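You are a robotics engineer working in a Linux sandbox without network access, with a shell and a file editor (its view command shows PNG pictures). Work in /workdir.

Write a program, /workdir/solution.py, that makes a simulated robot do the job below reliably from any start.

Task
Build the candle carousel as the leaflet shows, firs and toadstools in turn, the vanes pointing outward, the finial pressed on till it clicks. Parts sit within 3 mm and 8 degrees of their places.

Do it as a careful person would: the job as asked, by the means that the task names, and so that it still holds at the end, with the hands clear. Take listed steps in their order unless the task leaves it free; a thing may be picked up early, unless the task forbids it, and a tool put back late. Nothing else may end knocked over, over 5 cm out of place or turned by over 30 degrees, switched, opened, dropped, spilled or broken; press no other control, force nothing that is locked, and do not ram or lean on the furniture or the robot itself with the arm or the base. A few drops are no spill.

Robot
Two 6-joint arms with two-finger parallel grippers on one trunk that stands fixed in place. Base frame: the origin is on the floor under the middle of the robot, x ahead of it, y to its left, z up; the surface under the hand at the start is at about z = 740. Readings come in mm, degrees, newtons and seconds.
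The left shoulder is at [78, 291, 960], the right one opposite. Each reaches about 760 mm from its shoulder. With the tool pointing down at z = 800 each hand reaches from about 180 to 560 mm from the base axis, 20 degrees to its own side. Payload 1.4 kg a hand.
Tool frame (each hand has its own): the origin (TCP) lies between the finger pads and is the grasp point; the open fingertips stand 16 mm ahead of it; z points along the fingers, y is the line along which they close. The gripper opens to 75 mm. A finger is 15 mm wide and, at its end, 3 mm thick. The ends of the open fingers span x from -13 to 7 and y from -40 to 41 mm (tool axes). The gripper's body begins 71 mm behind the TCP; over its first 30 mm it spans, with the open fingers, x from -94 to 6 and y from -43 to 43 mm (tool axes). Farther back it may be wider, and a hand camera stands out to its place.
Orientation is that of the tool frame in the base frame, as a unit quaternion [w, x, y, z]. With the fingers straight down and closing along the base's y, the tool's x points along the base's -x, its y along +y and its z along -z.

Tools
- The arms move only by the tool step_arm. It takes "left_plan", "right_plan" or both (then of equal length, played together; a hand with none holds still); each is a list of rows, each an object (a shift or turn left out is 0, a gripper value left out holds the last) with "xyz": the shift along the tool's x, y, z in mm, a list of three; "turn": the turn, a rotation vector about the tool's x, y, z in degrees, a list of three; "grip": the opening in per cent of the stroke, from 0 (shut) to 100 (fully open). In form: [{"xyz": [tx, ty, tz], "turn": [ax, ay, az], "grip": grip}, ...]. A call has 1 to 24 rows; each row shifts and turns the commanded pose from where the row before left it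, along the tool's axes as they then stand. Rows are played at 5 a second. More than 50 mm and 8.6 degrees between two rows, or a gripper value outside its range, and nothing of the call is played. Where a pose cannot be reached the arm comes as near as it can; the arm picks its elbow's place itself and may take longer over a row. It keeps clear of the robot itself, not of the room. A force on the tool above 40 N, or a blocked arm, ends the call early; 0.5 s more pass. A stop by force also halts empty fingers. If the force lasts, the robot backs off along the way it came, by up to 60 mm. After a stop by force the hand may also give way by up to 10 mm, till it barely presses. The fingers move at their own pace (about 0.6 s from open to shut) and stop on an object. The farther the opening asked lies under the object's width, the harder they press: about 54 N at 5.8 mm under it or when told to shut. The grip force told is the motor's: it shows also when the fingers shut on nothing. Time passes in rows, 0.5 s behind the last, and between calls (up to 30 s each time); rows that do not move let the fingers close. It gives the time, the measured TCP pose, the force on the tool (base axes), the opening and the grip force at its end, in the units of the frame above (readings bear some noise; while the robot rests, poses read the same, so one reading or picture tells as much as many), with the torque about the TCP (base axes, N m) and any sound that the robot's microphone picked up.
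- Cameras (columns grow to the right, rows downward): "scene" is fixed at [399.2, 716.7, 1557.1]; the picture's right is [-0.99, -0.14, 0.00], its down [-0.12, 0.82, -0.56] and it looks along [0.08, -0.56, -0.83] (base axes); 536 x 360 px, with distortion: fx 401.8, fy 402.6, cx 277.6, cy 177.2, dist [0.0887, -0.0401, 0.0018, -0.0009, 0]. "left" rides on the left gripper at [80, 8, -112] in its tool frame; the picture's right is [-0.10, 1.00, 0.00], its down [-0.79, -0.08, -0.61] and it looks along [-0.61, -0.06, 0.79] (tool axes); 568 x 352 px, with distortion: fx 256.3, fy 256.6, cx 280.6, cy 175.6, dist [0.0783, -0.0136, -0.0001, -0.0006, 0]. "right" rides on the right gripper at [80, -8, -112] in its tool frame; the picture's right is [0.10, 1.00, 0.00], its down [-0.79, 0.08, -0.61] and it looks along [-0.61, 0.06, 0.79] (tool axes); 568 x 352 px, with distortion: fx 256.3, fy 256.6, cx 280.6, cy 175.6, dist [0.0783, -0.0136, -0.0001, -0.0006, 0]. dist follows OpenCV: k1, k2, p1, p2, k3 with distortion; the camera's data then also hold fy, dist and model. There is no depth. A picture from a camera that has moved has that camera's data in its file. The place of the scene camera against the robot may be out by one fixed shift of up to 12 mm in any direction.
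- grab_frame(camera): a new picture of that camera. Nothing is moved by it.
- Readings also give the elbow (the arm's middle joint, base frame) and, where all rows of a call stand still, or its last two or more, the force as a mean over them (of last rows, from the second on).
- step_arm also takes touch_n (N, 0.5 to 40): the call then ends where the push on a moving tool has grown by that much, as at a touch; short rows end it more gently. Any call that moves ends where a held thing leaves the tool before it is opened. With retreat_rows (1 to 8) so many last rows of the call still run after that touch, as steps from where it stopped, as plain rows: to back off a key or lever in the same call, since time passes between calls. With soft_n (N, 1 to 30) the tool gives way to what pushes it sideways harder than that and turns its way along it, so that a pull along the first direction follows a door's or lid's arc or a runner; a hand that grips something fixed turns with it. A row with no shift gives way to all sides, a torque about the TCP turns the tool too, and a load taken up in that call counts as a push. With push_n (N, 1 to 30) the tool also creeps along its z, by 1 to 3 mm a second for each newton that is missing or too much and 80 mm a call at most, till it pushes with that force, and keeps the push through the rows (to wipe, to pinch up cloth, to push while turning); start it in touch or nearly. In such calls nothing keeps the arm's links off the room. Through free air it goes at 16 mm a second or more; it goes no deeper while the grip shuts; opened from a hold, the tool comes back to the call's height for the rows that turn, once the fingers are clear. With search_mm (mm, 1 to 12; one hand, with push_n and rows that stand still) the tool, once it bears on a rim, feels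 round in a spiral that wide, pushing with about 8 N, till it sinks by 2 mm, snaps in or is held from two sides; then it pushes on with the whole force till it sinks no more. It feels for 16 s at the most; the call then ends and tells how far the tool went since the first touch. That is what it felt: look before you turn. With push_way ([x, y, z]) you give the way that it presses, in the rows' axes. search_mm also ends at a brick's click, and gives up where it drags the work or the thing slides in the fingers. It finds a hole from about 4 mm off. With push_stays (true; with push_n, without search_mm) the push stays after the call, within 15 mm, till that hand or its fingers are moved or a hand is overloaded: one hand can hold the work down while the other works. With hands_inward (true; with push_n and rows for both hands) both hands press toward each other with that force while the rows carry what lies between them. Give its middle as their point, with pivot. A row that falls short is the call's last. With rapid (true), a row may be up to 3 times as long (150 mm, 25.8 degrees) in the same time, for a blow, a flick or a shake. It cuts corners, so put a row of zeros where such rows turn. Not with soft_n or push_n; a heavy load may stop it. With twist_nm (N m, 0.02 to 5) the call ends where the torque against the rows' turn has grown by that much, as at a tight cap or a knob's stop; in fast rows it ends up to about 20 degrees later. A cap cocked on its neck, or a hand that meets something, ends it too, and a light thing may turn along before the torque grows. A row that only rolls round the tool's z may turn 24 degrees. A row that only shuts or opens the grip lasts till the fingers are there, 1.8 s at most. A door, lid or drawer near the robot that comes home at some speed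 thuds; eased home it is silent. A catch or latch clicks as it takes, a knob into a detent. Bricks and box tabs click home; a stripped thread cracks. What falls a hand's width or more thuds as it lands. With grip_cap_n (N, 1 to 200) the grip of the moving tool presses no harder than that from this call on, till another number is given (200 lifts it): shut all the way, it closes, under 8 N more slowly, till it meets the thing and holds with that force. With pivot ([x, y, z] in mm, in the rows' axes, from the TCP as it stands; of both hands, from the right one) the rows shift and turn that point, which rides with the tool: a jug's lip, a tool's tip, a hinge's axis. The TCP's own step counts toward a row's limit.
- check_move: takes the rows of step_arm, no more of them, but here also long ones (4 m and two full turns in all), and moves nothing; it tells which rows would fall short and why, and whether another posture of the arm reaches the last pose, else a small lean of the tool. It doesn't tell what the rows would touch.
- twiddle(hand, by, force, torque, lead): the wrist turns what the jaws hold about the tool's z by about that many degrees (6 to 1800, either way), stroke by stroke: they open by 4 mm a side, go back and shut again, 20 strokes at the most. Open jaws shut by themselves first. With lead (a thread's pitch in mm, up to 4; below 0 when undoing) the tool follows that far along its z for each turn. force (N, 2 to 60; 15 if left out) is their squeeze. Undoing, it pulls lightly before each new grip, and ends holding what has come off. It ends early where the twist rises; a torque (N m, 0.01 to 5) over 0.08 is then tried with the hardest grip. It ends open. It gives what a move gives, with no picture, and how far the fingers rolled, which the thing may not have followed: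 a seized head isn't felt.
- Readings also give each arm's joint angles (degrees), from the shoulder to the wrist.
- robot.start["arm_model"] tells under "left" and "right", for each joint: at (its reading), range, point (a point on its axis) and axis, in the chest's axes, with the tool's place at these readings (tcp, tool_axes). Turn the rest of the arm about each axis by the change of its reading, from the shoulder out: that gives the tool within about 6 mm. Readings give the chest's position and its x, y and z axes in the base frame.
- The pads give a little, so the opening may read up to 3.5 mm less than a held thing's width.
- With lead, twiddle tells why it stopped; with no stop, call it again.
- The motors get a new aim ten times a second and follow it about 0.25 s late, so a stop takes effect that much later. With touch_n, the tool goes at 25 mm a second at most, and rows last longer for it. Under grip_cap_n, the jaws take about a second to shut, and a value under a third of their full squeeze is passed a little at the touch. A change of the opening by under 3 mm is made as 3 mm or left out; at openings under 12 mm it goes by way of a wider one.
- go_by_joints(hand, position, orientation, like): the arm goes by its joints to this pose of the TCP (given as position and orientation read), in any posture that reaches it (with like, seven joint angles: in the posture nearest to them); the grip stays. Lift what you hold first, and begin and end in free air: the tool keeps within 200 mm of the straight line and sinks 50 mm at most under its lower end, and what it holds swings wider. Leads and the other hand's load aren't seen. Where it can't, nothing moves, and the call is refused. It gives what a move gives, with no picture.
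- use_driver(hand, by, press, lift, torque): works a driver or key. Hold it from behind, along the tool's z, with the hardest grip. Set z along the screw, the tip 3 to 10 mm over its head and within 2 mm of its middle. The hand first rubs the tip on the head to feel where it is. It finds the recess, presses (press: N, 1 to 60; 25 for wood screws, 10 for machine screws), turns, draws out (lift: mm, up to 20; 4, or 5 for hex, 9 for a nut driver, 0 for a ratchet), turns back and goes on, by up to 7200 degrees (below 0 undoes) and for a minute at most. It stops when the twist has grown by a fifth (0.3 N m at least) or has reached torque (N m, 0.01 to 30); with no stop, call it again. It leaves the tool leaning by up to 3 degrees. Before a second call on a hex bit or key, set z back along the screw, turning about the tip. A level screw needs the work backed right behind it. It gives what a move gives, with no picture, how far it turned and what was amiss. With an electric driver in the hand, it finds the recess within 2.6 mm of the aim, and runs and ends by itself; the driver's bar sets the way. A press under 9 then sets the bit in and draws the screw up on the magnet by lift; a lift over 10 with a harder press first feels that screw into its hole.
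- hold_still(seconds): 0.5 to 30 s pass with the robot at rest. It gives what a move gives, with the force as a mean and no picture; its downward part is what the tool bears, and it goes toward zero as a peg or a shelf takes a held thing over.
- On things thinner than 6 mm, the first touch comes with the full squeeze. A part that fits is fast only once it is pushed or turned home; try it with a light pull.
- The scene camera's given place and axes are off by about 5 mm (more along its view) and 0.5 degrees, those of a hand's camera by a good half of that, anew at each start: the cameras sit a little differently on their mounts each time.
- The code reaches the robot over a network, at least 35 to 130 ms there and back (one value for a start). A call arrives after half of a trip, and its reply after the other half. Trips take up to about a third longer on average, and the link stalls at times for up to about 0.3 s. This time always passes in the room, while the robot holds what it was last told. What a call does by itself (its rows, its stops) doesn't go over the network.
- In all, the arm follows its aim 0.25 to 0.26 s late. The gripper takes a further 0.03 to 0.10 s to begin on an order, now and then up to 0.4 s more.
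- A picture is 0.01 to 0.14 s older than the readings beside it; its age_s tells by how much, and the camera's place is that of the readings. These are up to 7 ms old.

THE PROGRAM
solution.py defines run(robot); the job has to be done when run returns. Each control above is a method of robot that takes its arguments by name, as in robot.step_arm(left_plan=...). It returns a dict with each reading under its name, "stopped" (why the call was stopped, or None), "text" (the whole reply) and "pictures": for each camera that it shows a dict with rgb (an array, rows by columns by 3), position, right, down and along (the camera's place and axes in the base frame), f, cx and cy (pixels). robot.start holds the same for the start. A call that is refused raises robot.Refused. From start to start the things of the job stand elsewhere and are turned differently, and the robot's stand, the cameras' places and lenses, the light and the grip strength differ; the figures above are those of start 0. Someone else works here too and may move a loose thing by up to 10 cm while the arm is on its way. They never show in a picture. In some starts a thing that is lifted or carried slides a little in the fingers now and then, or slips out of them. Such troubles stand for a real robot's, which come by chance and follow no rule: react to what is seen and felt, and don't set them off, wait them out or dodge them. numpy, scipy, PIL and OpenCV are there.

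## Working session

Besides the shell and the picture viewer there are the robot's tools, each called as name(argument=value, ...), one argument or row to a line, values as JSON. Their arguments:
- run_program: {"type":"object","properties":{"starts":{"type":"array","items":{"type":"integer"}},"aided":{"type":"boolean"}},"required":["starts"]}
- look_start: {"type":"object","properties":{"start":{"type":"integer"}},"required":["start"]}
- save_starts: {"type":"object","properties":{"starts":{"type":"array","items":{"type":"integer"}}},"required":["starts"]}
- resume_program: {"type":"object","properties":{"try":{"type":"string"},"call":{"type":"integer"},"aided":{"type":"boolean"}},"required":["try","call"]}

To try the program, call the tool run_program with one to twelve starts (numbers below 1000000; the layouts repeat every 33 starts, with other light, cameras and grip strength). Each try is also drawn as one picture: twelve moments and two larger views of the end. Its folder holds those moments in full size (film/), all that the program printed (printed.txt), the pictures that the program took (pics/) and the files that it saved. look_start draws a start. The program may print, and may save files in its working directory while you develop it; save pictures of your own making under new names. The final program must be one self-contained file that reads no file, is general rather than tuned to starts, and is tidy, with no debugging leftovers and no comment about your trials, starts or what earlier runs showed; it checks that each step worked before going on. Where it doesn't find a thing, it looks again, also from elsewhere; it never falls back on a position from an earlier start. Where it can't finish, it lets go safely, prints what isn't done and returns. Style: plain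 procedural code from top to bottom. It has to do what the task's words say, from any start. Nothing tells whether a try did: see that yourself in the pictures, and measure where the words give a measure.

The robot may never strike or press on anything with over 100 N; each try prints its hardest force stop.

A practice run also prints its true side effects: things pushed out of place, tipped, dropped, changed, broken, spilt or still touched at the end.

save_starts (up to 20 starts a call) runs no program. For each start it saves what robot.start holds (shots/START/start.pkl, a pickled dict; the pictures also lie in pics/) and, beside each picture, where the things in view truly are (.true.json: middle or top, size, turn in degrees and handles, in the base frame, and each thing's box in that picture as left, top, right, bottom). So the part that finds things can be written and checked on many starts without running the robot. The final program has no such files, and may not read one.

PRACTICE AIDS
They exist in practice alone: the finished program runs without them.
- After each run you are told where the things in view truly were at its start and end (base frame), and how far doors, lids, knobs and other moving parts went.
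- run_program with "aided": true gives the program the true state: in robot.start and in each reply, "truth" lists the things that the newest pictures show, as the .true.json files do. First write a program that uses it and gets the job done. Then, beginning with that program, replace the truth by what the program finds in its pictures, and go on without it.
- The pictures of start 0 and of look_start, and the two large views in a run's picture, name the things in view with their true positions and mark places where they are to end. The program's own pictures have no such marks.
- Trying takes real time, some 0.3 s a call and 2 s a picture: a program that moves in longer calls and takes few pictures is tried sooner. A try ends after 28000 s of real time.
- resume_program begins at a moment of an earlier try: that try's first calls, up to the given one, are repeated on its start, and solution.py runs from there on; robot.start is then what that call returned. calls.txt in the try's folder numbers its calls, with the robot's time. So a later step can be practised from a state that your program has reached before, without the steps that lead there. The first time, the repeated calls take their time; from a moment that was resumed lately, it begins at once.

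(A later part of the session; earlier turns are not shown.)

run_program(
  starts=[100,107,124,130,117,110,99],
)

```text
start 100: the program ran to its end; ended at 2717 s after 1461 calls; force stops 0; side effects: none; picture: runs/026_start100/film.png
truly, at the start (base frame, mm): spindle turntable middle [640.0, 201.0, 824.0], turned 153.0 degrees; fir figure middle [532.0, 383.0, 776.0], turned 39.0 degrees; toadstool figure middle [445.0, 295.0, 769.0], turned -173.0 degrees; fir figure middle [439.0, 227.0, 776.0], turned -123.0 degrees; toadstool figure middle [343.0, 240.0, 769.0], turned 91.0 degrees; turned pillar middle [574.0, 369.0, 810.0], turned -90.0 degrees; turned pillar middle [574.0, 313.0, 810.0], turned -90.0 degrees; top beam middle [389.0, 281.0, 753.0], turned -90.0 degrees; small candle middle [374.0, 91.0, 780.0], turned -90.0 degrees; small candle middle [374.0, 41.0, 780.0], turned -90.0 degrees; small candle middle [374.0, -9.0, 780.0], turned -90.0 degrees; small candle middle [374.0, -59.0, 780.0], turned -90.0 degrees; fan hub middle [305.0, -150.0, 766.0], turned 152.0 degrees; fan vane middle [474.0, -184.0, 764.0], turned -90.0 degrees; fan vane middle [540.0, -184.0, 764.0], turned -90.0 degrees; fan vane middle [663.0, -152.0, 750.0], turned 64.0 degrees
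truly, at the end (base frame, mm): spindle turntable middle [538.0, 16.0, 832.0], turned 169.0 degrees; fir figure middle [565.0, 34.0, 811.0], turned -34.0 degrees; toadstool figure middle [520.0, 43.0, 804.0], turned 173.0 degrees; fir figure middle [511.0, -2.0, 811.0], turned -85.0 degrees; toadstool figure middle [556.0, -11.0, 803.0], turned 116.0 degrees; turned pillar middle [538.0, -52.0, 814.0], turned -111.0 degrees; turned pillar middle [538.0, 84.0, 814.0], turned -119.0 degrees; top beam middle [538.0, 16.0, 866.0], turned 90.0 degrees; small candle middle [484.0, 70.0, 798.0], turned -101.0 degrees; small candle middle [592.0, 70.0, 798.0], turned -128.0 degrees; small candle middle [484.0, -37.0, 798.0], turned -98.0 degrees; small candle middle [592.0, -38.0, 798.0], turned -49.0 degrees; fan hub middle [538.0, 16.0, 911.0], turned 154.0 degrees; fan vane middle [542.0, -47.0, 911.0], turned -86.0 degrees; fan vane middle [486.0, -19.0, 911.0], turned -146.0 degrees; fan vane middle [534.0, 79.0, 911.0], turned 94.0 degrees
Setback: the hub does not go home
Setback: something is in the way of the vane
Setback: the vane has slid, or its seat has turned away
Setback: the right hand cannot push any harder
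The carousel is built.

start 107: the program ran to its end; ended at 2505 s after 1283 calls; force stops 0; side effects: none; picture: runs/026_start107/film.png
truly, at the start (base frame, mm): spindle turntable middle [574.0, 366.0, 824.0], turned -90.0 degrees; fir figure middle [523.0, 508.0, 776.0], turned -71.0 degrees; toadstool figure middle [427.0, 420.0, 769.0], turned 156.0 degrees; fir figure middle [371.0, 385.0, 776.0], turned 172.0 degrees; toadstool figure middle [350.0, 292.0, 769.0], turned -140.0 degrees; turned pillar middle [574.0, 519.0, 810.0], turned -90.0 degrees; turned pillar middle [574.0, 463.0, 810.0], turned -90.0 degrees; top beam middle [365.0, 520.0, 753.0], turned -51.0 degrees; small candle middle [374.0, 241.0, 780.0], turned -90.0 degrees; small candle middle [374.0, 191.0, 780.0], turned -90.0 degrees; small candle middle [374.0, 141.0, 780.0], turned -90.0 degrees; small candle middle [374.0, 91.0, 780.0], turned -90.0 degrees; fan hub middle [372.0, 11.0, 773.0], turned -171.0 degrees; fan vane middle [474.0, -34.0, 764.0], turned -90.0 degrees; fan vane middle [540.0, -34.0, 764.0], turned -90.0 degrees; fan vane middle [645.0, 23.0, 751.0], turned -34.0 degrees
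truly, at the end (base frame, mm): spindle turntable middle [537.0, 158.0, 836.0], turned -79.0 degrees; fir figure middle [569.0, 78.0, 784.0], turned -17.0 degrees; toadstool figure middle [600.0, 134.0, 781.0], turned -41.0 degrees; fir figure middle [483.0, 134.0, 782.0], turned 46.0 degrees; toadstool figure middle [506.0, 18.0, 765.0], turned 133.0 degrees; turned pillar middle [537.0, 88.0, 821.0], turned -124.0 degrees; turned pillar middle [537.0, 224.0, 815.0], turned -124.0 degrees; top beam middle [537.0, 159.0, 870.0], turned 90.0 degrees; small candle middle [484.0, 100.0, 804.0], turned -112.0 degrees; small candle middle [592.0, 101.0, 804.0], turned -49.0 degrees; small candle middle [591.0, 208.0, 800.0], turned -92.0 degrees; small candle middle [484.0, 208.0, 800.0], turned -62.0 degrees; fan hub middle [535.0, 164.0, 914.0], turned -180.0 degrees; fan vane middle [566.0, 109.0, 921.0], turned -60.0 degrees; fan vane middle [504.0, 109.0, 918.0], turned -120.0 degrees; fan vane middle [645.0, 23.0, 751.0], turned -35.0 degrees
Setback: the left hand cannot reach its goal
Setback: the beam has slid, or its seat has turned away
Setback: the vane does not go home
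Setback: the left hand does not get round the vane
Setback: the vane has slid, or its seat has turned away
Setback: the vane has slid, or its seat has turned away

start 124: the program ran to its end; ended at 2279 s after 1118 calls; force stops 0; side effects: carousel vane3 on the floor; carousel finial on the floor; picture: runs/026_start124/film.png
truly, at the start (base frame, mm): spindle turntable middle [576.0, 204.0, 824.0], turned -59.0 degrees; fir figure middle [392.0, 431.0, 767.0], turned 104.0 degrees; toadstool figure middle [488.0, 310.0, 769.0], turned 98.0 degrees; fir figure middle [399.0, 255.0, 776.0], turned -1.0 degrees; toadstool figure middle [282.0, 135.0, 769.0], turned 105.0 degrees; turned pillar middle [524.0, 369.0, 810.0], turned -90.0 degrees; turned pillar middle [524.0, 313.0, 810.0], turned -90.0 degrees; top beam middle [300.0, 367.0, 753.0], turned 111.0 degrees; small candle middle [324.0, 91.0, 780.0], turned -90.0 degrees; small candle middle [324.0, 41.0, 780.0], turned -90.0 degrees; small candle middle [324.0, -9.0, 780.0], turned -90.0 degrees; small candle middle [324.0, -59.0, 780.0], turned -90.0 degrees; fan hub middle [298.0, -165.0, 773.0], turned -69.0 degrees; fan vane middle [619.0, -147.0, 750.0], turned -117.0 degrees; fan vane middle [490.0, -184.0, 764.0], turned -90.0 degrees; fan vane middle [556.0, -184.0, 764.0], turned -90.0 degrees
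truly, at the end (base frame, mm): spindle turntable middle [481.0, 4.0, 837.0], turned -93.0 degrees; fir figure middle [502.0, -55.0, 782.0], turned 59.0 degrees; toadstool figure middle [434.0, 21.0, 781.0], turned -55.0 degrees; fir figure middle [507.0, 27.0, 818.0], turned -104.0 degrees; toadstool figure middle [505.0, -19.0, 808.0], turned 99.0 degrees; turned pillar middle [478.0, -63.0, 817.0], turned -106.0 degrees; turned pillar middle [486.0, 73.0, 822.0], turned -127.0 degrees; top beam middle [480.0, 3.0, 872.0], turned 87.0 degrees; small candle middle [540.0, 57.0, 808.0], turned -85.0 degrees; small candle middle [533.0, -50.0, 804.0], turned -130.0 degrees; small candle middle [432.0, 63.0, 804.0], turned -71.0 degrees; small candle middle [426.0, -44.0, 800.0], turned -93.0 degrees; fan hub middle [478.0, -1.0, 916.0], turned 180.0 degrees; fan vane middle [343.0, 363.0, 759.0], turned 42.0 degrees; fan vane middle [511.0, 155.0, 759.0], turned -162.0 degrees; fan vane middle [663.0, -80.0, 746.0], turned 32.0 degrees
Setback: the candle does not go home
Setback: the right hand did not get to its goal
Setback: the vane is not in the right hand
Setback: the vane is not where it was
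Setback: the vane is not where it was
Setback: the vane does not go home
Setback: the vane does not go home
Setback: the vane has slid, or its seat has turned away
Setback: the vane does not go home
Setback: the right hand does not get round the vane
Setback: the right hand does not get round the vane
Not done: these parts are not in their places: {'vane': 5, 'finial': 1}

start 130: the program ran to its end; ended at 3743 s after 1856 calls; force stops 0; side effects: none; picture: runs/026_start130/film.png
truly, at the start (base frame, mm): spindle turntable middle [658.0, 291.0, 815.0], turned -9.0 degrees; fir figure middle [402.0, 467.0, 755.0], turned 7.0 degrees; toadstool figure middle [439.0, 377.0, 769.0], turned -89.0 degrees; fir figure middle [443.0, 310.0, 776.0], turned 76.0 degrees; toadstool figure middle [339.0, 42.0, 769.0], turned 138.0 degrees; turned pillar middle [501.0, 429.0, 810.0], turned -78.0 degrees; turned pillar middle [512.0, 374.0, 810.0], turned -78.0 degrees; top beam middle [346.0, 275.0, 753.0], turned 104.0 degrees; small candle middle [363.0, 116.0, 780.0], turned -78.0 degrees; small candle middle [373.0, 67.0, 780.0], turned -78.0 degrees; small candle middle [384.0, 18.0, 780.0], turned -78.0 degrees; small candle middle [394.0, -31.0, 780.0], turned -78.0 degrees; fan hub middle [382.0, -131.0, 773.0], turned -178.0 degrees; fan vane middle [518.0, -132.0, 764.0], turned -78.0 degrees; fan vane middle [582.0, -119.0, 764.0], turned -78.0 degrees; fan vane middle [649.0, -120.0, 757.0], turned 169.0 degrees
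truly, at the end (base frame, mm): spindle turntable middle [540.0, 78.0, 832.0], turned -98.0 degrees; fir figure middle [513.0, 57.0, 812.0], turned -141.0 degrees; toadstool figure middle [559.0, 51.0, 803.0], turned 165.0 degrees; fir figure middle [565.0, 97.0, 810.0], turned 109.0 degrees; toadstool figure middle [519.0, 103.0, 804.0], turned 56.0 degrees; turned pillar middle [553.0, 10.0, 814.0], turned -79.0 degrees; turned pillar middle [525.0, 143.0, 814.0], turned -108.0 degrees; top beam middle [540.0, 77.0, 867.0], turned 102.0 degrees; small candle middle [580.0, 140.0, 798.0], turned -70.0 degrees; small candle middle [602.0, 35.0, 798.0], turned -96.0 degrees; small candle middle [475.0, 118.0, 798.0], turned -78.0 degrees; small candle middle [497.0, 13.0, 798.0], turned -53.0 degrees; fan hub middle [542.0, 79.0, 911.0], turned 109.0 degrees; fan vane middle [522.0, 139.0, 910.0], turned 109.0 degrees; fan vane middle [481.0, 92.0, 914.0], turned 169.0 degrees; fan vane middle [604.0, 66.0, 908.0], turned -12.0 degrees
Setback: the left hand did not get to its goal
Setback: the left hand did not get to its goal
Setback: the left hand did not get to its goal
Setback: the left hand did not get to its goal
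Setback: the left hand did not get to its goal
Setback: the left hand did not get to its goal
Setback: the candle cannot be set from this grasp
Setback: the hub is not in the left hand
Setback: the left hand does not get round the vane
Setback: the left hand does not get round the vane
Setback: the vane is not in the right hand
Setback: the left hand cannot reach its goal
Setback: the left hand does not get round the vane
Setback: the right hand cannot push any harder
Setback: the right hand cannot reach its goal
Setback: the right hand cannot reach its goal
Setback: the finial has slid, or its seat has turned away
Setback: the finial is not in the left hand
Setback: the right hand did not get to its goal
Setback: the right hand did not get to its goal
Setback: the right hand did not get to its goal
Setback: the right hand did not get to its goal
Setback: the right hand did not get to its goal
Not done: these parts are not in their places: {'finial': 1}

start 117: the program ran to its end; ended at 2925 s after 1497 calls; force stops 0; side effects: none; picture: runs/026_start117/film.png
truly, at the start (base frame, mm): spindle turntable middle [644.0, 261.0, 824.0], turned 94.0 degrees; fir figure middle [533.0, 486.0, 767.0], turned 92.0 degrees; toadstool figure middle [370.0, 418.0, 769.0], turned 58.0 degrees; fir figure middle [534.0, 273.0, 776.0], turned -157.0 degrees; toadstool figure middle [440.0, 262.0, 769.0], turned 139.0 degrees; turned pillar middle [574.0, 419.0, 810.0], turned -90.0 degrees; turned pillar middle [574.0, 363.0, 810.0], turned -90.0 degrees; top beam middle [360.0, 303.0, 753.0], turned -111.0 degrees; small candle middle [374.0, 141.0, 780.0], turned -90.0 degrees; small candle middle [374.0, 91.0, 780.0], turned -90.0 degrees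; small candle middle [374.0, 41.0, 780.0], turned -90.0 degrees; small candle middle [374.0, -9.0, 780.0], turned -90.0 degrees; fan hub middle [376.0, -98.0, 773.0], turned -61.0 degrees; fan vane middle [474.0, -134.0, 764.0], turned -90.0 degrees; fan vane middle [540.0, -134.0, 764.0], turned -90.0 degrees; fan vane middle [662.0, -129.0, 750.0], turned -113.0 degrees
truly, at the end (base frame, mm): spindle turntable middle [538.0, 66.0, 832.0], turned 13.0 degrees; fir figure middle [566.0, 48.0, 811.0], turned -98.0 degrees; toadstool figure middle [520.0, 38.0, 803.0], turned 56.0 degrees; fir figure middle [510.0, 83.0, 811.0], turned 150.0 degrees; toadstool figure middle [555.0, 93.0, 804.0], turned 54.0 degrees; turned pillar middle [538.0, -2.0, 814.0], turned -112.0 degrees; turned pillar middle [538.0, 134.0, 814.0], turned -120.0 degrees; top beam middle [538.0, 66.0, 866.0], turned 90.0 degrees; small candle middle [484.0, 119.0, 798.0], turned -79.0 degrees; small candle middle [484.0, 12.0, 798.0], turned -100.0 degrees; small candle middle [591.0, 119.0, 798.0], turned -83.0 degrees; small candle middle [592.0, 12.0, 798.0], turned -49.0 degrees; fan hub middle [537.0, 66.0, 911.0], turned -146.0 degrees; fan vane middle [533.0, 128.0, 911.0], turned 94.0 degrees; fan vane middle [481.0, 93.0, 911.0], turned 154.0 degrees; fan vane middle [541.0, 3.0, 911.0], turned -86.0 degrees
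Setback: the right hand does not get round the vane
Setback: the left hand does not get round the vane
The carousel is built.

start 110: the program ran to its end; ended at 2278 s after 1173 calls; force stops 0; side effects: none; picture: runs/026_start110/film.png
truly, at the start (base frame, mm): spindle turntable middle [614.0, 258.0, 815.0], turned -49.0 degrees; fir figure middle [384.0, 446.0, 776.0], turned -70.0 degrees; toadstool figure middle [470.0, 326.0, 769.0], turned -179.0 degrees; fir figure middle [379.0, 299.0, 776.0], turned 129.0 degrees; toadstool figure middle [301.0, 270.0, 769.0], turned -164.0 degrees; turned pillar middle [524.0, 419.0, 810.0], turned -90.0 degrees; turned pillar middle [524.0, 363.0, 810.0], turned -90.0 degrees; top beam middle [339.0, 331.0, 753.0], turned -90.0 degrees; small candle middle [324.0, 141.0, 780.0], turned -90.0 degrees; small candle middle [324.0, 91.0, 780.0], turned -90.0 degrees; small candle middle [324.0, 41.0, 780.0], turned -90.0 degrees; small candle middle [324.0, -9.0, 780.0], turned -90.0 degrees; fan hub middle [310.0, -92.0, 773.0], turned 69.0 degrees; fan vane middle [421.0, -141.0, 755.0], turned -64.0 degrees; fan vane middle [490.0, -134.0, 764.0], turned -90.0 degrees; fan vane middle [647.0, -78.0, 750.0], turned -66.0 degrees
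truly, at the end (base frame, mm): spindle turntable middle [487.0, 67.0, 832.0], turned -80.0 degrees; fir figure middle [460.0, 123.0, 778.0], turned 154.0 degrees; toadstool figure middle [506.0, 94.0, 803.0], turned 88.0 degrees; fir figure middle [460.0, 86.0, 810.0], turned 152.0 degrees; toadstool figure middle [468.0, 39.0, 804.0], turned 151.0 degrees; turned pillar middle [487.0, -2.0, 814.0], turned -114.0 degrees; turned pillar middle [488.0, 134.0, 814.0], turned -121.0 degrees; top beam middle [487.0, 66.0, 866.0], turned 90.0 degrees; small candle middle [434.0, 120.0, 798.0], turned -97.0 degrees; small candle middle [433.0, 13.0, 798.0], turned -100.0 degrees; small candle middle [541.0, 12.0, 798.0], turned -62.0 degrees; small candle middle [542.0, 119.0, 798.0], turned -59.0 degrees; fan hub middle [395.0, 41.0, 781.0], turned 90.0 degrees; fan vane middle [421.0, -141.0, 755.0], turned -64.0 degrees; fan vane middle [348.0, -250.0, 761.0], turned -89.0 degrees; fan vane middle [647.0, -78.0, 750.0], turned -66.0 degrees
Setback: the fir has slid, or its seat has turned away
Setback: the beam has slid, or its seat has turned away
Setback: the left hand did not get to its goal
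Setback: the vane does not go home
Setback: it is not to be seen how the vane sits in the hand
Setback: the vane does not go home
Setback: the vane does not go home
Setback: the vane does not go home
Setback: the vane does not go home
Setback: the vane does not go home
Setback: the vane does not go home
Setback: the vane does not go home
Setback: the vane does not go home
Not done: these parts are not in their places: {'vane': 5, 'finial': 1}

start 99: the program ran to its end; ended at 2068 s after 1068 calls; force stops 0; side effects: none; picture: runs/026_start99/film.png
truly, at the start (base frame, mm): spindle turntable middle [552.0, 271.0, 824.0], turned 109.0 degrees; fir figure middle [421.0, 462.0, 776.0], turned 140.0 degrees; toadstool figure middle [285.0, 304.0, 769.0], turned 102.0 degrees; fir figure middle [281.0, 404.0, 776.0], turned -67.0 degrees; toadstool figure middle [235.0, 29.0, 769.0], turned 115.0 degrees; turned pillar middle [474.0, 419.0, 810.0], turned -90.0 degrees; turned pillar middle [474.0, 363.0, 810.0], turned -90.0 degrees; top beam middle [309.0, 460.0, 753.0], turned 3.0 degrees; small candle middle [274.0, 141.0, 780.0], turned -90.0 degrees; small candle middle [274.0, 91.0, 780.0], turned -90.0 degrees; small candle middle [274.0, 41.0, 780.0], turned -90.0 degrees; small candle middle [274.0, -9.0, 780.0], turned -90.0 degrees; fan hub middle [227.0, -124.0, 773.0], turned 18.0 degrees; fan vane middle [372.0, -89.0, 761.0], turned -127.0 degrees; fan vane middle [440.0, -134.0, 764.0], turned -90.0 degrees; fan vane middle [551.0, -79.0, 753.0], turned 174.0 degrees
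truly, at the end (base frame, mm): spindle turntable middle [437.0, 66.0, 832.0], turned 78.0 degrees; fir figure middle [420.0, 94.0, 811.0], turned 79.0 degrees; toadstool figure middle [410.0, 48.0, 803.0], turned 88.0 degrees; fir figure middle [455.0, 39.0, 811.0], turned 166.0 degrees; toadstool figure middle [465.0, 84.0, 803.0], turned 123.0 degrees; turned pillar middle [438.0, -2.0, 814.0], turned -116.0 degrees; turned pillar middle [438.0, 134.0, 814.0], turned -131.0 degrees; top beam middle [438.0, 65.0, 866.0], turned -90.0 degrees; small candle middle [384.0, 120.0, 798.0], turned -110.0 degrees; small candle middle [384.0, 12.0, 798.0], turned -120.0 degrees; small candle middle [492.0, 12.0, 798.0], turned -119.0 degrees; small candle middle [492.0, 120.0, 798.0], turned -60.0 degrees; fan hub middle [438.0, 67.0, 911.0], turned 84.0 degrees; fan vane middle [431.0, 4.0, 912.0], turned -96.0 degrees; fan vane middle [488.0, 30.0, 911.0], turned -36.0 degrees; fan vane middle [380.0, 41.0, 911.0], turned -156.0 degrees
The carousel is built.
```

View /workdir/runs/026_start99/film.png

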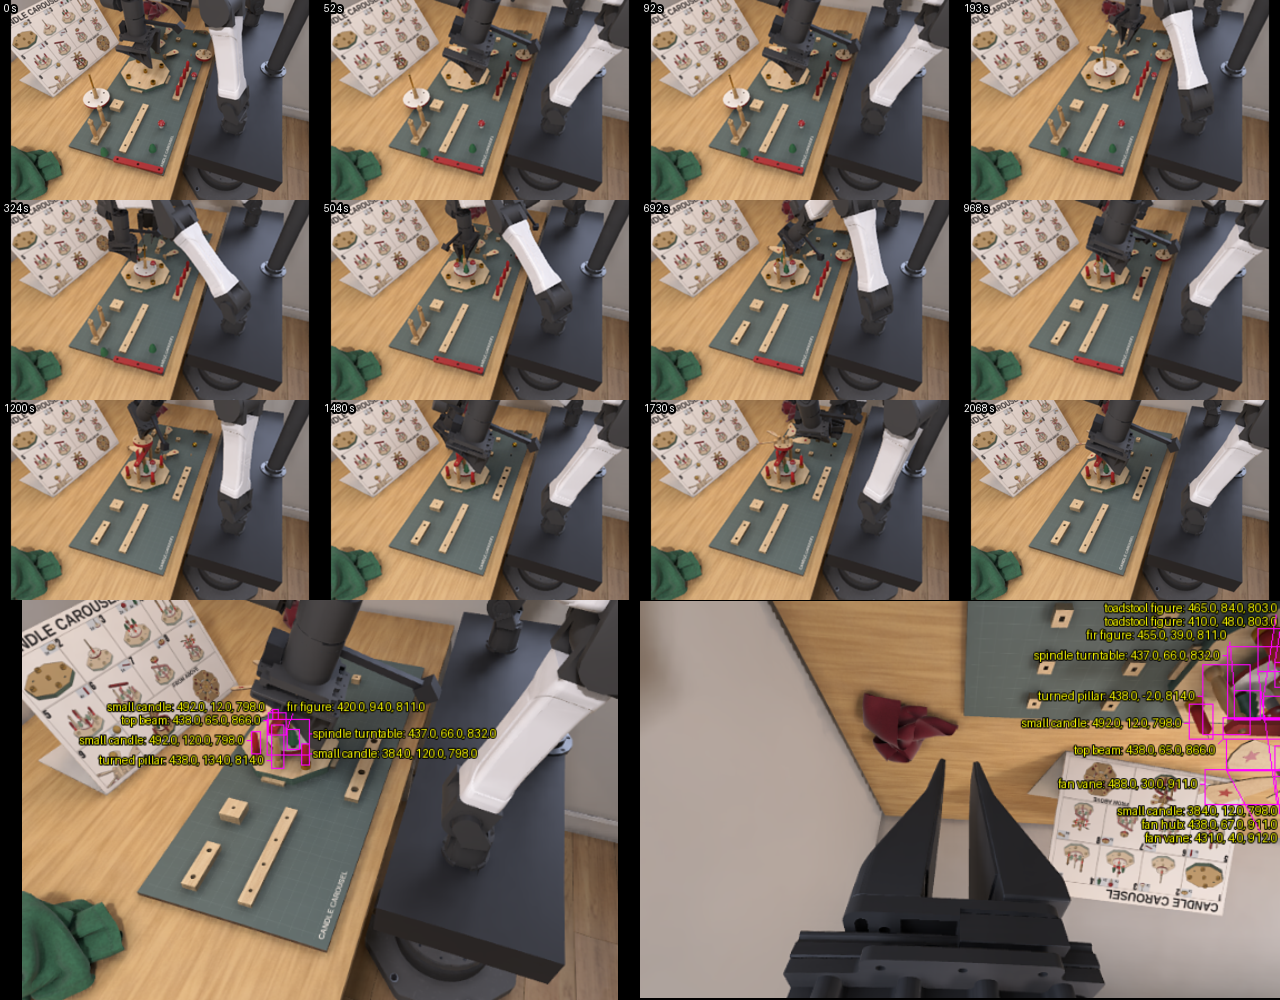

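```bash
cd /workdir; ls runs/026_start99/ | grep -v -E '^(ck|dbg|sb)'; ls runs/026_start99/film; grep -A3 END runs/026_start107/log.txt | head; grep -A14 CRASH runs/026_start*/log.txt | cut -c1-200
```

```text
calls.txt
film
film.png
log.txt
pics
printed.txt
solution.py
texts.txt
00_0s.png
01_52s.png
02_92s.png
03_193s.png
04_324s.png
05_504s.png
06_692s.png
07_968s.png
08_1200s.png
09_1480s.png
10_1730s.png
11_2068s.png
 1283 END 1748s
runs/026_start107/log.txt: 1283 CRASH Traceback (most recent call last):
runs/026_start107/log.txt- File "/workdir/harness.py", line 58, in main
runs/026_start107/log.txt- else: lib.run(R)
runs/026_start107/log.txt- ~~~~~~~^^^
runs/026_start107/log.txt- File "/workdir/lib.py", line 2511, in run
runs/026_start107/log.txt- build(job)
runs/026_start107/log.txt- ~~~~~^^^^^
runs/026_start107/log.txt- File "/workdir/lib.py", line 2481, in build
runs/026_start107/log.txt- advance(job, still_due(job, step))
runs/026_start107/log.txt- ~~~~~~~^^^^^^^^^^^^^^^^^^^^^^^^^^^
runs/026_start107/log.txt- File "/workdir/lib.py", line 2460, in advance
runs/026_start107/log.txt- deliver(job, holders[0])
runs/026_start107/log.txt- ~~~~~~~^^^^^^^^^^^^^^^^^
runs/026_start107/log.txt- File "/workdir/lib.py", line 2446, in deliver
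runs/026_start107/log.txt- set_on(job, hand, seating)
```

```bash
cd /workdir && ls && wc -l src/*.py lib.py harness.py && cat build.sh sm.sh ll.sh pp.sh
```

```text
__pycache__
ba.py
ba27.pkl
bg
build.sh
cal27.pkl
cal27.py
cams10.pkl
cams27.pkl
cams27b.pkl
ck16.pkl
crop.py
cs.py
dev.py
ds
ds.py
e.py
e1.py
e2.py
e3.py
e4.py
e5.py
ex.py
exp.py
geo.json
geo0.json
harness.py
kin.py
lg.py
lib.py
ll.sh
mk.py
mont.py
o1.txt
o2.txt
old
pics
pp.sh
runs
shots
sm.sh
solution.py
src
start0
sub.py
t.py
t10.py
t11.py
t12.py
t13.py
t2.py
t3.py
t4.py
t5.py
t6.py
t7.py
t8.py
t9.py
td.py
tk.py
tp.py
tr.py
tr2.py
tv.py
tv2.py
v
vane_views.pkl
vis.py
   233 src/a_base.py
   120 src/b_models.py
   184 src/c_vision.py
   107 src/d_arm.py
   296 src/e_move.py
   236 src/f_look.py
   349 src/g_find.py
   274 src/h_plan.py
   254 src/i_track.py
   329 src/j_steps.py
   133 src/k_run.py
  2515 lib.py
    85 harness.py
  5115 total
#!/bin/bash
cat /workdir/src/[a-z]_*.py > /workdir/lib.py
#!/bin/bash
# ./sm.sh RUN : one summary per start of a batch
for d in /workdir/runs/$1_start*; do echo "== $(basename $d) $(grep -- ' -- ' $d/log.txt | tail -1) $(grep END $d/log.txt)"; grep -E "SETBACK|CRASH|Error|STOP| turn |survey" $d/log.txt | cut -c1-${W:-130} | head -${N:-14}; done
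#!/bin/bash
# ./ll.sh START [from_call [to_call]] : the newest log of a start without the quiet lines
d=$(ls -d /workdir/runs/*_start$1 | tail -1); grep -v '^\.' $d/log.txt | awk -v a=${2:-0} -v b=${3:-99999} '{n=$1+0} ($1 !~ /^[0-9]+$/) || (n>=a && n<=b)' | cut -c1-${W:-200}
#!/bin/bash
# ./pp.sh START pattern... : montage of debug pictures
d=$(ls -d /workdir/runs/*_start$1 | tail -1); shift; f=""; for p in "$@"; do f="$f $(ls $d/dbg*$p*.png)"; done; echo $f | sed "s#$d/##g"; python3 /workdir/mont.py /workdir/v/a.png 1 ${SC:-0.8} $f
```

```bash
cd /workdir && cat src/a_base.py src/b_models.py
```

```text
"""Builds the candle carousel with two arms and their hand cameras.

All poses are 4 x 4 matrices in the kit's frame: its origin is on the mat under the middle of the carousel's base,
x points away from the robot and z up. Lengths are in mm and angles in degrees.
"""
import cv2
import numpy as np
from scipy.spatial import ConvexHull, cKDTree
from scipy.spatial.transform import Rotation

X, Y, UP = np.eye(3)
RANDOM = np.random.default_rng(0)


class Bag:
    """A plain record of named values."""

    def __init__(self, **values):
        vars(self).update(values)


class Setback(Exception):
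    """A step that didn't work. The job goes on from the state that it left."""


# ---------------------------------------------------------------- poses

def norm(v):
    return np.linalg.norm(v, axis=-1)


def unit(v):
    v = np.asarray(v, float)
    return v / np.maximum(norm(v), 1e-12)[..., None]


def angle(a, b):
    return np.degrees(np.arccos(np.clip((unit(a) * unit(b)).sum(-1), -1, 1)))


def frame(shift=(0, 0, 0), R=np.eye(3)):
    T = np.zeros(np.broadcast_shapes(np.shape(shift)[:-1], np.shape(R)[:-2]) + (4, 4))
    T[..., :3, :3], T[..., :3, 3], T[..., 3, 3] = R, shift, 1
    return T


def turn(vector):
    """The pure rotation about a rotation vector."""
    vector = np.array(vector, float)
    R = Rotation.from_rotvec(vector.reshape(-1, 3), degrees=True).as_matrix()
    return frame(R=R.reshape(vector.shape + (3,)))


def tilt(a, b):
    """The least rotation that takes one direction to another."""
    return turn(unit(np.cross(a, b)) * angle(a, b)[..., None])


def spin(degrees, axis=UP):
    return turn(np.multiply.outer(degrees, axis))


def turn_vector(T):
    return Rotation.from_matrix(T[..., :3, :3].reshape(-1, 3, 3)).as_rotvec(degrees=True).reshape(T.shape[:-2] + (3,))


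def inv(T):
    R = np.swapaxes(T[..., :3, :3], -1, -2)
    return frame(-(R @ T[..., :3, 3:])[..., 0], R)


def apply(T, points):
    points = np.asarray(points, float)
    if points.ndim == 1:
        return T[..., :3, :3] @ points + T[..., :3, 3]
    return points @ np.swapaxes(T[..., :3, :3], -1, -2) + T[..., None, :3, 3]


def nudged(T, step, pivot=(0, 0, 0)):
    """The pose shifted and turned by a six-vector in the outer axes, about one of its own points."""
    centre = apply(T, pivot)
    return frame(centre + step[..., :3]) @ turn(step[..., 3:]) @ frame(-centre) @ T


def offset(T, goal, pivot=(0, 0, 0)):
    """The six-vector that nudges a pose onto a goal."""
    return np.concatenate([apply(goal, pivot) - apply(T, pivot), turn_vector(goal @ inv(T))], -1)


def grid(*values):
    """All combinations of the values, one array for each."""
    return [a.ravel() for a in np.meshgrid(*values, indexing='ij')]


# ---------------------------------------------------------------- shapes
# A shape has convex solids, for hiding and collisions, and samples of its edges, for matching with pictures.
# An edge sample is a row: point, tangent, the normals of the faces to its left and right, their materials,
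# whether it shows from the front too, and its length.

WOOD, MAT, RED, GREEN, WHITE, GOLD, DARK, ANY, PALE, BRIGHT = range(10)


def ring(radius, count, z=0, phase=0):
    a = np.radians(phase) + np.arange(count) * 2 * np.pi / count
    return np.c_[radius * np.cos(a), radius * np.sin(a), np.full(count, float(z))]


def rectangle(length, width):
    return np.array([(-length, -width), (length, -width), (length, width), (-length, width)]) / 2


def pieces_along(length, step):
    return max(1, int(round(length / step)))


def edge(a, b, normals, materials, shows, step):
    count = pieces_along(norm(b - a), step)
    rest = np.r_[unit(b - a), np.ravel(normals), materials, shows, norm(b - a) / count]
    return np.c_[a + np.outer((np.arange(count) + 0.5) / count, b - a), np.tile(rest, (count, 1))]


def piece(edges=(), solids=()):
    return Bag(edges=np.concatenate([np.zeros((0, 16)), *edges]), solids=list(solids))


def lathe(profile, materials, step=1.5):
    """A turned body. The profile runs upward as (radius, height); materials has one entry for each band."""
    profile = np.array([(0, profile[0][1]), *profile, (0, profile[-1][1])], float)
    materials = np.broadcast_to(materials, len(profile) - 1)
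    along = unit(np.diff(profile, axis=0))
    edges, solids = [], []

    def normals(band, count, phase=0):
        return ring(along[band, 1], count, -along[band, 0], phase)

    for k, ((r0, z0), (r1, z1)) in enumerate(zip(profile, profile[1:])):
        if k and r0:
            count = max(16, pieces_along(2 * np.pi * r0, step))
            shows = along[k] @ along[k - 1] < 0.75 or materials[k] != materials[k - 1]
            rest = np.tile([materials[k], materials[k - 1], shows, 2 * np.pi * r0 / count], (count, 1))
            edges.append(np.c_[ring(r0, count, z0), ring(1, count, 0, 90), normals(k, count), normals(k - 1, count), rest])
        if z1 > z0:
            length = np.hypot(r1 - r0, z1 - z0)
            count = pieces_along(length, step)
            rest = np.c_[ring(along[k, 0], 40, along[k, 1]), normals(k, 40, -4.5), normals(k, 40, 4.5),
                         np.tile([materials[k], materials[k], 0, length / count], (40, 1))]
            for share in (np.arange(count) + 0.5) / count:
                edges.append(np.c_[ring(r0 + share * (r1 - r0), 40, z0 + share * (z1 - z0)), rest])
            sides = 12 if max(r0, r1) < 20 else 24
            solids.append(np.r_[ring(r0, sides, z0), ring(r1, sides, z1)])
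    return piece(edges, solids)


def prism(outline, z0, z1, top=WOOD, side=WOOD, step=2.0):
    """An upright prism over a convex outline that runs anticlockwise."""
    low, high = (np.c_[np.asarray(outline)[:, :2], np.full(len(outline), z)] for z in (z0, z1))
    out = np.cross(unit(low - np.roll(low, 1, 0)), UP)
    edges = []
    for k in range(len(low)):
        edges += [edge(high[k - 1], high[k], (UP, out[k]), (top, side), 1, step),
                  edge(low[k - 1], low[k], (out[k], -UP), (side, top), 1, step),
                  edge(low[k - 1], high[k - 1], (out[k - 1], out[k]), (side, side), out[k - 1] @ out[k] < 0.6, step)]
    return piece(edges, [np.r_[low, high]])


def loft(sections, material, step=1.5):
    """A body through convex cross-sections that run anticlockwise as seen from the last one."""
    here = np.array(sections, float)
    ahead = np.roll(here, -1, 1)
    sides = unit(np.cross(ahead[1:] - here[:-1], here[1:] - ahead[:-1]))
    end = np.broadcast_to(unit(np.cross(here[0, 1] - here[0, 0], here[0, 2] - here[0, 1])), sides[:1].shape)
    faces = np.concatenate([-end, sides, end])
    edges = []
    for i, k in np.ndindex(here.shape[:2]):
        edges.append(edge(here[i, k], ahead[i, k], (faces[i + 1, k], faces[i, k]), (material, material), 0, step))
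        if i:
            edges.append(edge(here[i - 1, k], here[i, k], (faces[i, k - 1], faces[i, k]), (material, material), 0, step))
    return piece(edges, [np.r_[a, b] for a, b in zip(here, here[1:])])


def patch(outline, z, inside, outside, facing=1):
    """A hole or a print in a level face that looks up (1) or down (-1)."""
    corners = np.c_[np.asarray(outline)[::facing, :2], np.full(len(outline), z)]
    return piece([edge(corners[k - 1], corners[k], [facing * UP] * 2, (inside, outside), 1, 1.2)
                  for k in range(len(corners))])


def hole(diameter, z, outside=WOOD, facing=1):
    return patch(ring(diameter / 2 / np.cos(np.pi / 16), 16), z, DARK, outside, facing)


def placed(body, T):
    edges = body.edges.copy()
    edges[:, :3] = apply(T, edges[:, :3])
    edges[:, 3:12] = (edges[:, 3:12].reshape(-1, 3, 3) @ T[:3, :3].T).reshape(-1, 9)
    return Bag(edges=edges, solids=[apply(T, solid) for solid in body.solids])


def at(x, y, z=0):
    return frame((x, y, z))


def block(xs, ys, zs):
    return np.transpose(grid(xs, ys, zs)).astype(float)


def skin(solids, step=2.5):
    """Points about so far apart on the surface of solids."""
    faces = np.concatenate([solid[ConvexHull(solid).simplices] for solid in solids])
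    area = norm(np.cross(faces[:, 1] - faces[:, 0], faces[:, 2] - faces[:, 0])) / 2
    faces = np.repeat(faces, np.ceil(4 * area / step ** 2).astype(int), axis=0)
    points = np.r_[np.concatenate(solids), np.einsum('nk,nkj->nj', RANDOM.dirichlet([1, 1, 1], len(faces)), faces)]
    return points[np.unique(np.round(points / step), axis=0, return_index=True)[1]]


def shape(*pieces, flat=()):
    """Joins pieces into one shape; those under flat add their edges only."""
    solids = [solid for p in pieces for solid in p.solids]
    hulls = [np.unique(ConvexHull(solid).equations.round(4), axis=0) for solid in solids]
    most = max(map(len, hulls))
    middles = np.array([(solid.min(0) + solid.max(0)) / 2 for solid in solids])
    corners = np.concatenate(solids)
    centre = (corners.min(0) + corners.max(0)) / 2
    return Bag(edges=np.concatenate([p.edges for p in (*pieces, *flat)]), solids=solids, skin=skin(solids),
               planes=np.array([hull[np.arange(most) % len(hull)] for hull in hulls]), middles=middles,
               radii=np.array([norm(solid - middle).max() for solid, middle in zip(solids, middles)]),
               corners=corners[ConvexHull(corners).vertices], middle=centre, radius=norm(corners - centre).max())


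def gap_to(body, points):
    """About how far the nearest of the points is outside a shape."""
    points = points[norm(points - body.middle) < body.radius + 10]
    return (body.planes[..., :3] @ points.T + body.planes[..., 3:]).max(1).min(initial=10)


# ---------------------------------------------------------------- the kit, its parts and the grippers

TABLE_Z = -9.0
MAT_X, MAT_Y = (-213.3, 115.6), (-399.6, 399.6)
BASE_TOP = 17.7
CUPS = ring(76.15, 4, 0, 45)
PILLAR_HOLES = [at(0, -68), at(0, 68)]
FIGURE_RACK = [at(-63.3, y) for y in (184, 238, 292, 346)]
VANE_BLOCKS = [at(x, y) for x in (-63.3, 2.7, 68.7) for y in (-165.2, -285.2)]
CANDLE_RACK = [at(-163.3, y) for y in (-75, -25, 25, 75)]
PILLAR_RACK = [at(36.7, y, 1) for y in (297, 353)]
SPINDLE_BLOCK = at(36.7, 200)


def kit_shape():
    cup = [lathe([(10.35, BASE_TOP), (10.35, 29.7)], GOLD), hole(13.9, 29.7, GOLD)]
    vane_block = [prism(rectangle(20, 20), 0, 14), patch(rectangle(6.1, 6.1), 14, DARK, WOOD)]
    return shape(
        prism(ring(95.3 / np.cos(np.pi / 8), 8, 0, 22.5), 0, BASE_TOP, WOOD, ANY),
        lathe([(7.8, BASE_TOP), (7.8, 29.6)], GOLD), hole(5.4, 29.6, GOLD),
        *[placed(p, frame(place)) for p in cup for place in CUPS],
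        *[placed(hole(7.6, BASE_TOP), T) for T in PILLAR_HOLES],
        *[placed(prism(rectangle(10, 50), 0, 5), spin(a) @ at(101, 0)) for a in (0, 90, 180, 270)],
        placed(prism(rectangle(24.2, 210), 0, 10), at(-63.3, 265)), *[placed(hole(6.1, 10), T) for T in FIGURE_RACK],
        placed(prism(rectangle(40, 40), 0, 20), SPINDLE_BLOCK), placed(hole(6.3, 20), SPINDLE_BLOCK),
        placed(prism(rectangle(28, 200), 0, 10), at(-163.3, 0)), placed(lathe([(2.5, 0), (2.5, 12)], WOOD), at(-153.3, -190)),
        placed(prism(rectangle(26.2, 90), 0, 14), at(36.7, 325)),
        *[placed(p, T) for p in vane_block for T in VANE_BLOCKS],
        flat=[prism(block(MAT_X, MAT_Y, 0)[[0, 2, 3, 1]], TABLE_Z, 0, MAT, ANY, step=4)])


def turntable_shape():
    profile = [(1.3, 0), (2.87, 2), (2.87, 26), (48, 26), (48, 33.8), (8.8, 33.8), (6.9, 40),
               (6.9, 80.2), (4.4, 85), (2.87, 85), (2.87, 148), (1.3, 150)]
    return shape(lathe(profile, [GOLD] * 3 + [RED, RED, WHITE] + [WOOD] * 4 + [GOLD] * 3),
                 *[placed(hole(5.6, 33.8, WHITE), frame(place)) for place in ring(33, 4)])


def fir_shape():
    profile = [(2, 0), (2.66, 1), (2.66, 7.5), (5.8, 7.5), (5.8, 18.1), (12.2, 18.1), (6.9, 30.2), (10.2, 30.2),
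               (5, 41.2), (7.7, 41.2), (0.4, 54.4)]
    return shape(lathe(profile, [ANY] * 5 + [GREEN] * 7))


def toadstool_shape():
    profile = [(2, 0), (2.66, 1), (2.66, 7.4), (7, 7.4), (6.9, 27.5), (12.4, 27.5), (12.4, 30.2), (11.4, 32),
               (9.3, 36), (5.3, 38.8), (0.5, 40)]
    return shape(lathe(profile, [ANY] * 3 + [WHITE] * 2 + [RED] * 7))


def pillar_shape():
    return shape(lathe([(2.5, 0), (3.4, 1), (3.4, 13), (8.5, 13), (8.5, 24.6), (5.6, 31), (7.3, 45), (7.55, 60),
                        (7.3, 77), (5.5, 92), (7.95, 98.2), (7.95, 107.7), (2.88, 107.7), (2.88, 118.8),
                        (2.2, 119.8)], WOOD))


def candle_shape():
    return shape(lathe([(5.9, 0), (6.9, 1.5), (6.9, 56), (1.1, 64)], RED))


def beam_shape():
    half = np.array([(78, -9), (81, -6), (81, 6), (78, 9)])
    holes = [placed(hole(diameter, z, RED, facing), at(x, 0))
             for x, diameter in ((-68, 6.25), (0, 7.2), (68, 6.25)) for z, facing in ((9, 1), (0, -1))]
    return shape(prism(np.r_[half, -half], 0, 9, RED, RED), *holes)


def hub_shape():
    profile = [(7, 0), (7, 12), (37, 12), (37, 24), (7, 24), (5, 40), (2.6, 40), (2.6, 47), (1.9, 48)]
    socket = patch(rectangle(6.16, 6.16), 24, DARK, WOOD)
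    return shape(lathe(profile, [WOOD, WOOD, RED, RED] + [WOOD] * 6),
                 *[placed(socket, spin(a) @ at(28, 0)) for a in range(0, 360, 60)])


BLADE = at(0, 0, 20.15) @ spin(25.2, X)


def vane_shape():
    half = np.array([(5.8, -4.4), (24.1, -11.1), (66, -18), (73.1, -11)])
    blade = prism(np.r_[half, [(75, 0)], half[::-1] * (1, -1)], -0.95, 0.95, WOOD, ANY)
    star = ring(8, 10, 0, 90) * np.tile([1, 0.47], 5)[:, None] + 56 * X
    peg = loft([np.c_[rectangle(side, side), [z] * 4] for side, z in ((3.9, 2), (5.9, 3.3), (5.9, 13.4))], WOOD, 1)
    prints = [patch(star, 0.95 * facing, RED, WOOD, facing) for facing in (1, -1)]
    return shape(peg, prism(rectangle(11.5, 11.5), 13.4, 27, step=1), *[placed(p, BLADE) for p in (blade, *prints)])


BALL = 9.6


def finial_shape():
    a = np.linspace(-np.arcsin(BALL / 11.7), 1.48, 16)
    return shape(lathe(11.7 * np.c_[np.cos(a), np.sin(a) - np.sin(a[0])], GOLD), hole(5.7, 0, GOLD, -1))


def finger_shape(side):
    """One finger in the tool's frame with the gripper shut."""
    sections = [[(far, side * inner, z), (7.8, side * inner, z), (7.8, side * outer, z),
                 (far, side * (inner + 2.5), z)][::side]
                for z, far, inner, outer in ((-55.5, -78.8, 1.9, 24.3), (-36, -51.3, 2.7, 16.5),
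                                             (-12.9, -29.4, 0.7, 6.8), (13.6, -4.6, -0.45, 2.15))]
    return shape(loft(sections, DARK), piece(solids=[block((-97, 8), (0, side * 28), (-72, -55))]))


def palm_shape(body):
    """The gripper's body, the wrist and the camera on its stalk, in the tool's frame."""
    wrist = np.r_[ring(36, 8, -200), ring(36, 8, -100)] - 44 * X
    camera = [block((-20, 80), (-16, 16), (-136, -116)), block((72, 104), (-24, 24), (-138, -106))]
    return shape(piece(solids=[*body.solids, wrist, *camera]))


KIT = kit_shape()
SHAPES = dict(turntable=turntable_shape(), fir=fir_shape(), toadstool=toadstool_shape(), pillar=pillar_shape(),
              candle=candle_shape(), beam=beam_shape(), hub=hub_shape(), vane=vane_shape(), finial=finial_shape())
COUNTS = dict(turntable=1, fir=2, toadstool=2, pillar=2, candle=4, beam=1, hub=1, vane=6, finial=1)
FINGERS = {side: finger_shape(side) for side in (-1, 1)}
BODY = shape(piece(solids=[block((-97, 8), (-52, 52), (-101, -65))]))
PALM = palm_shape(BODY)
STAND = shape(piece(solids=[block((-90, 163), (-420, 420), (800, 858))]))
```

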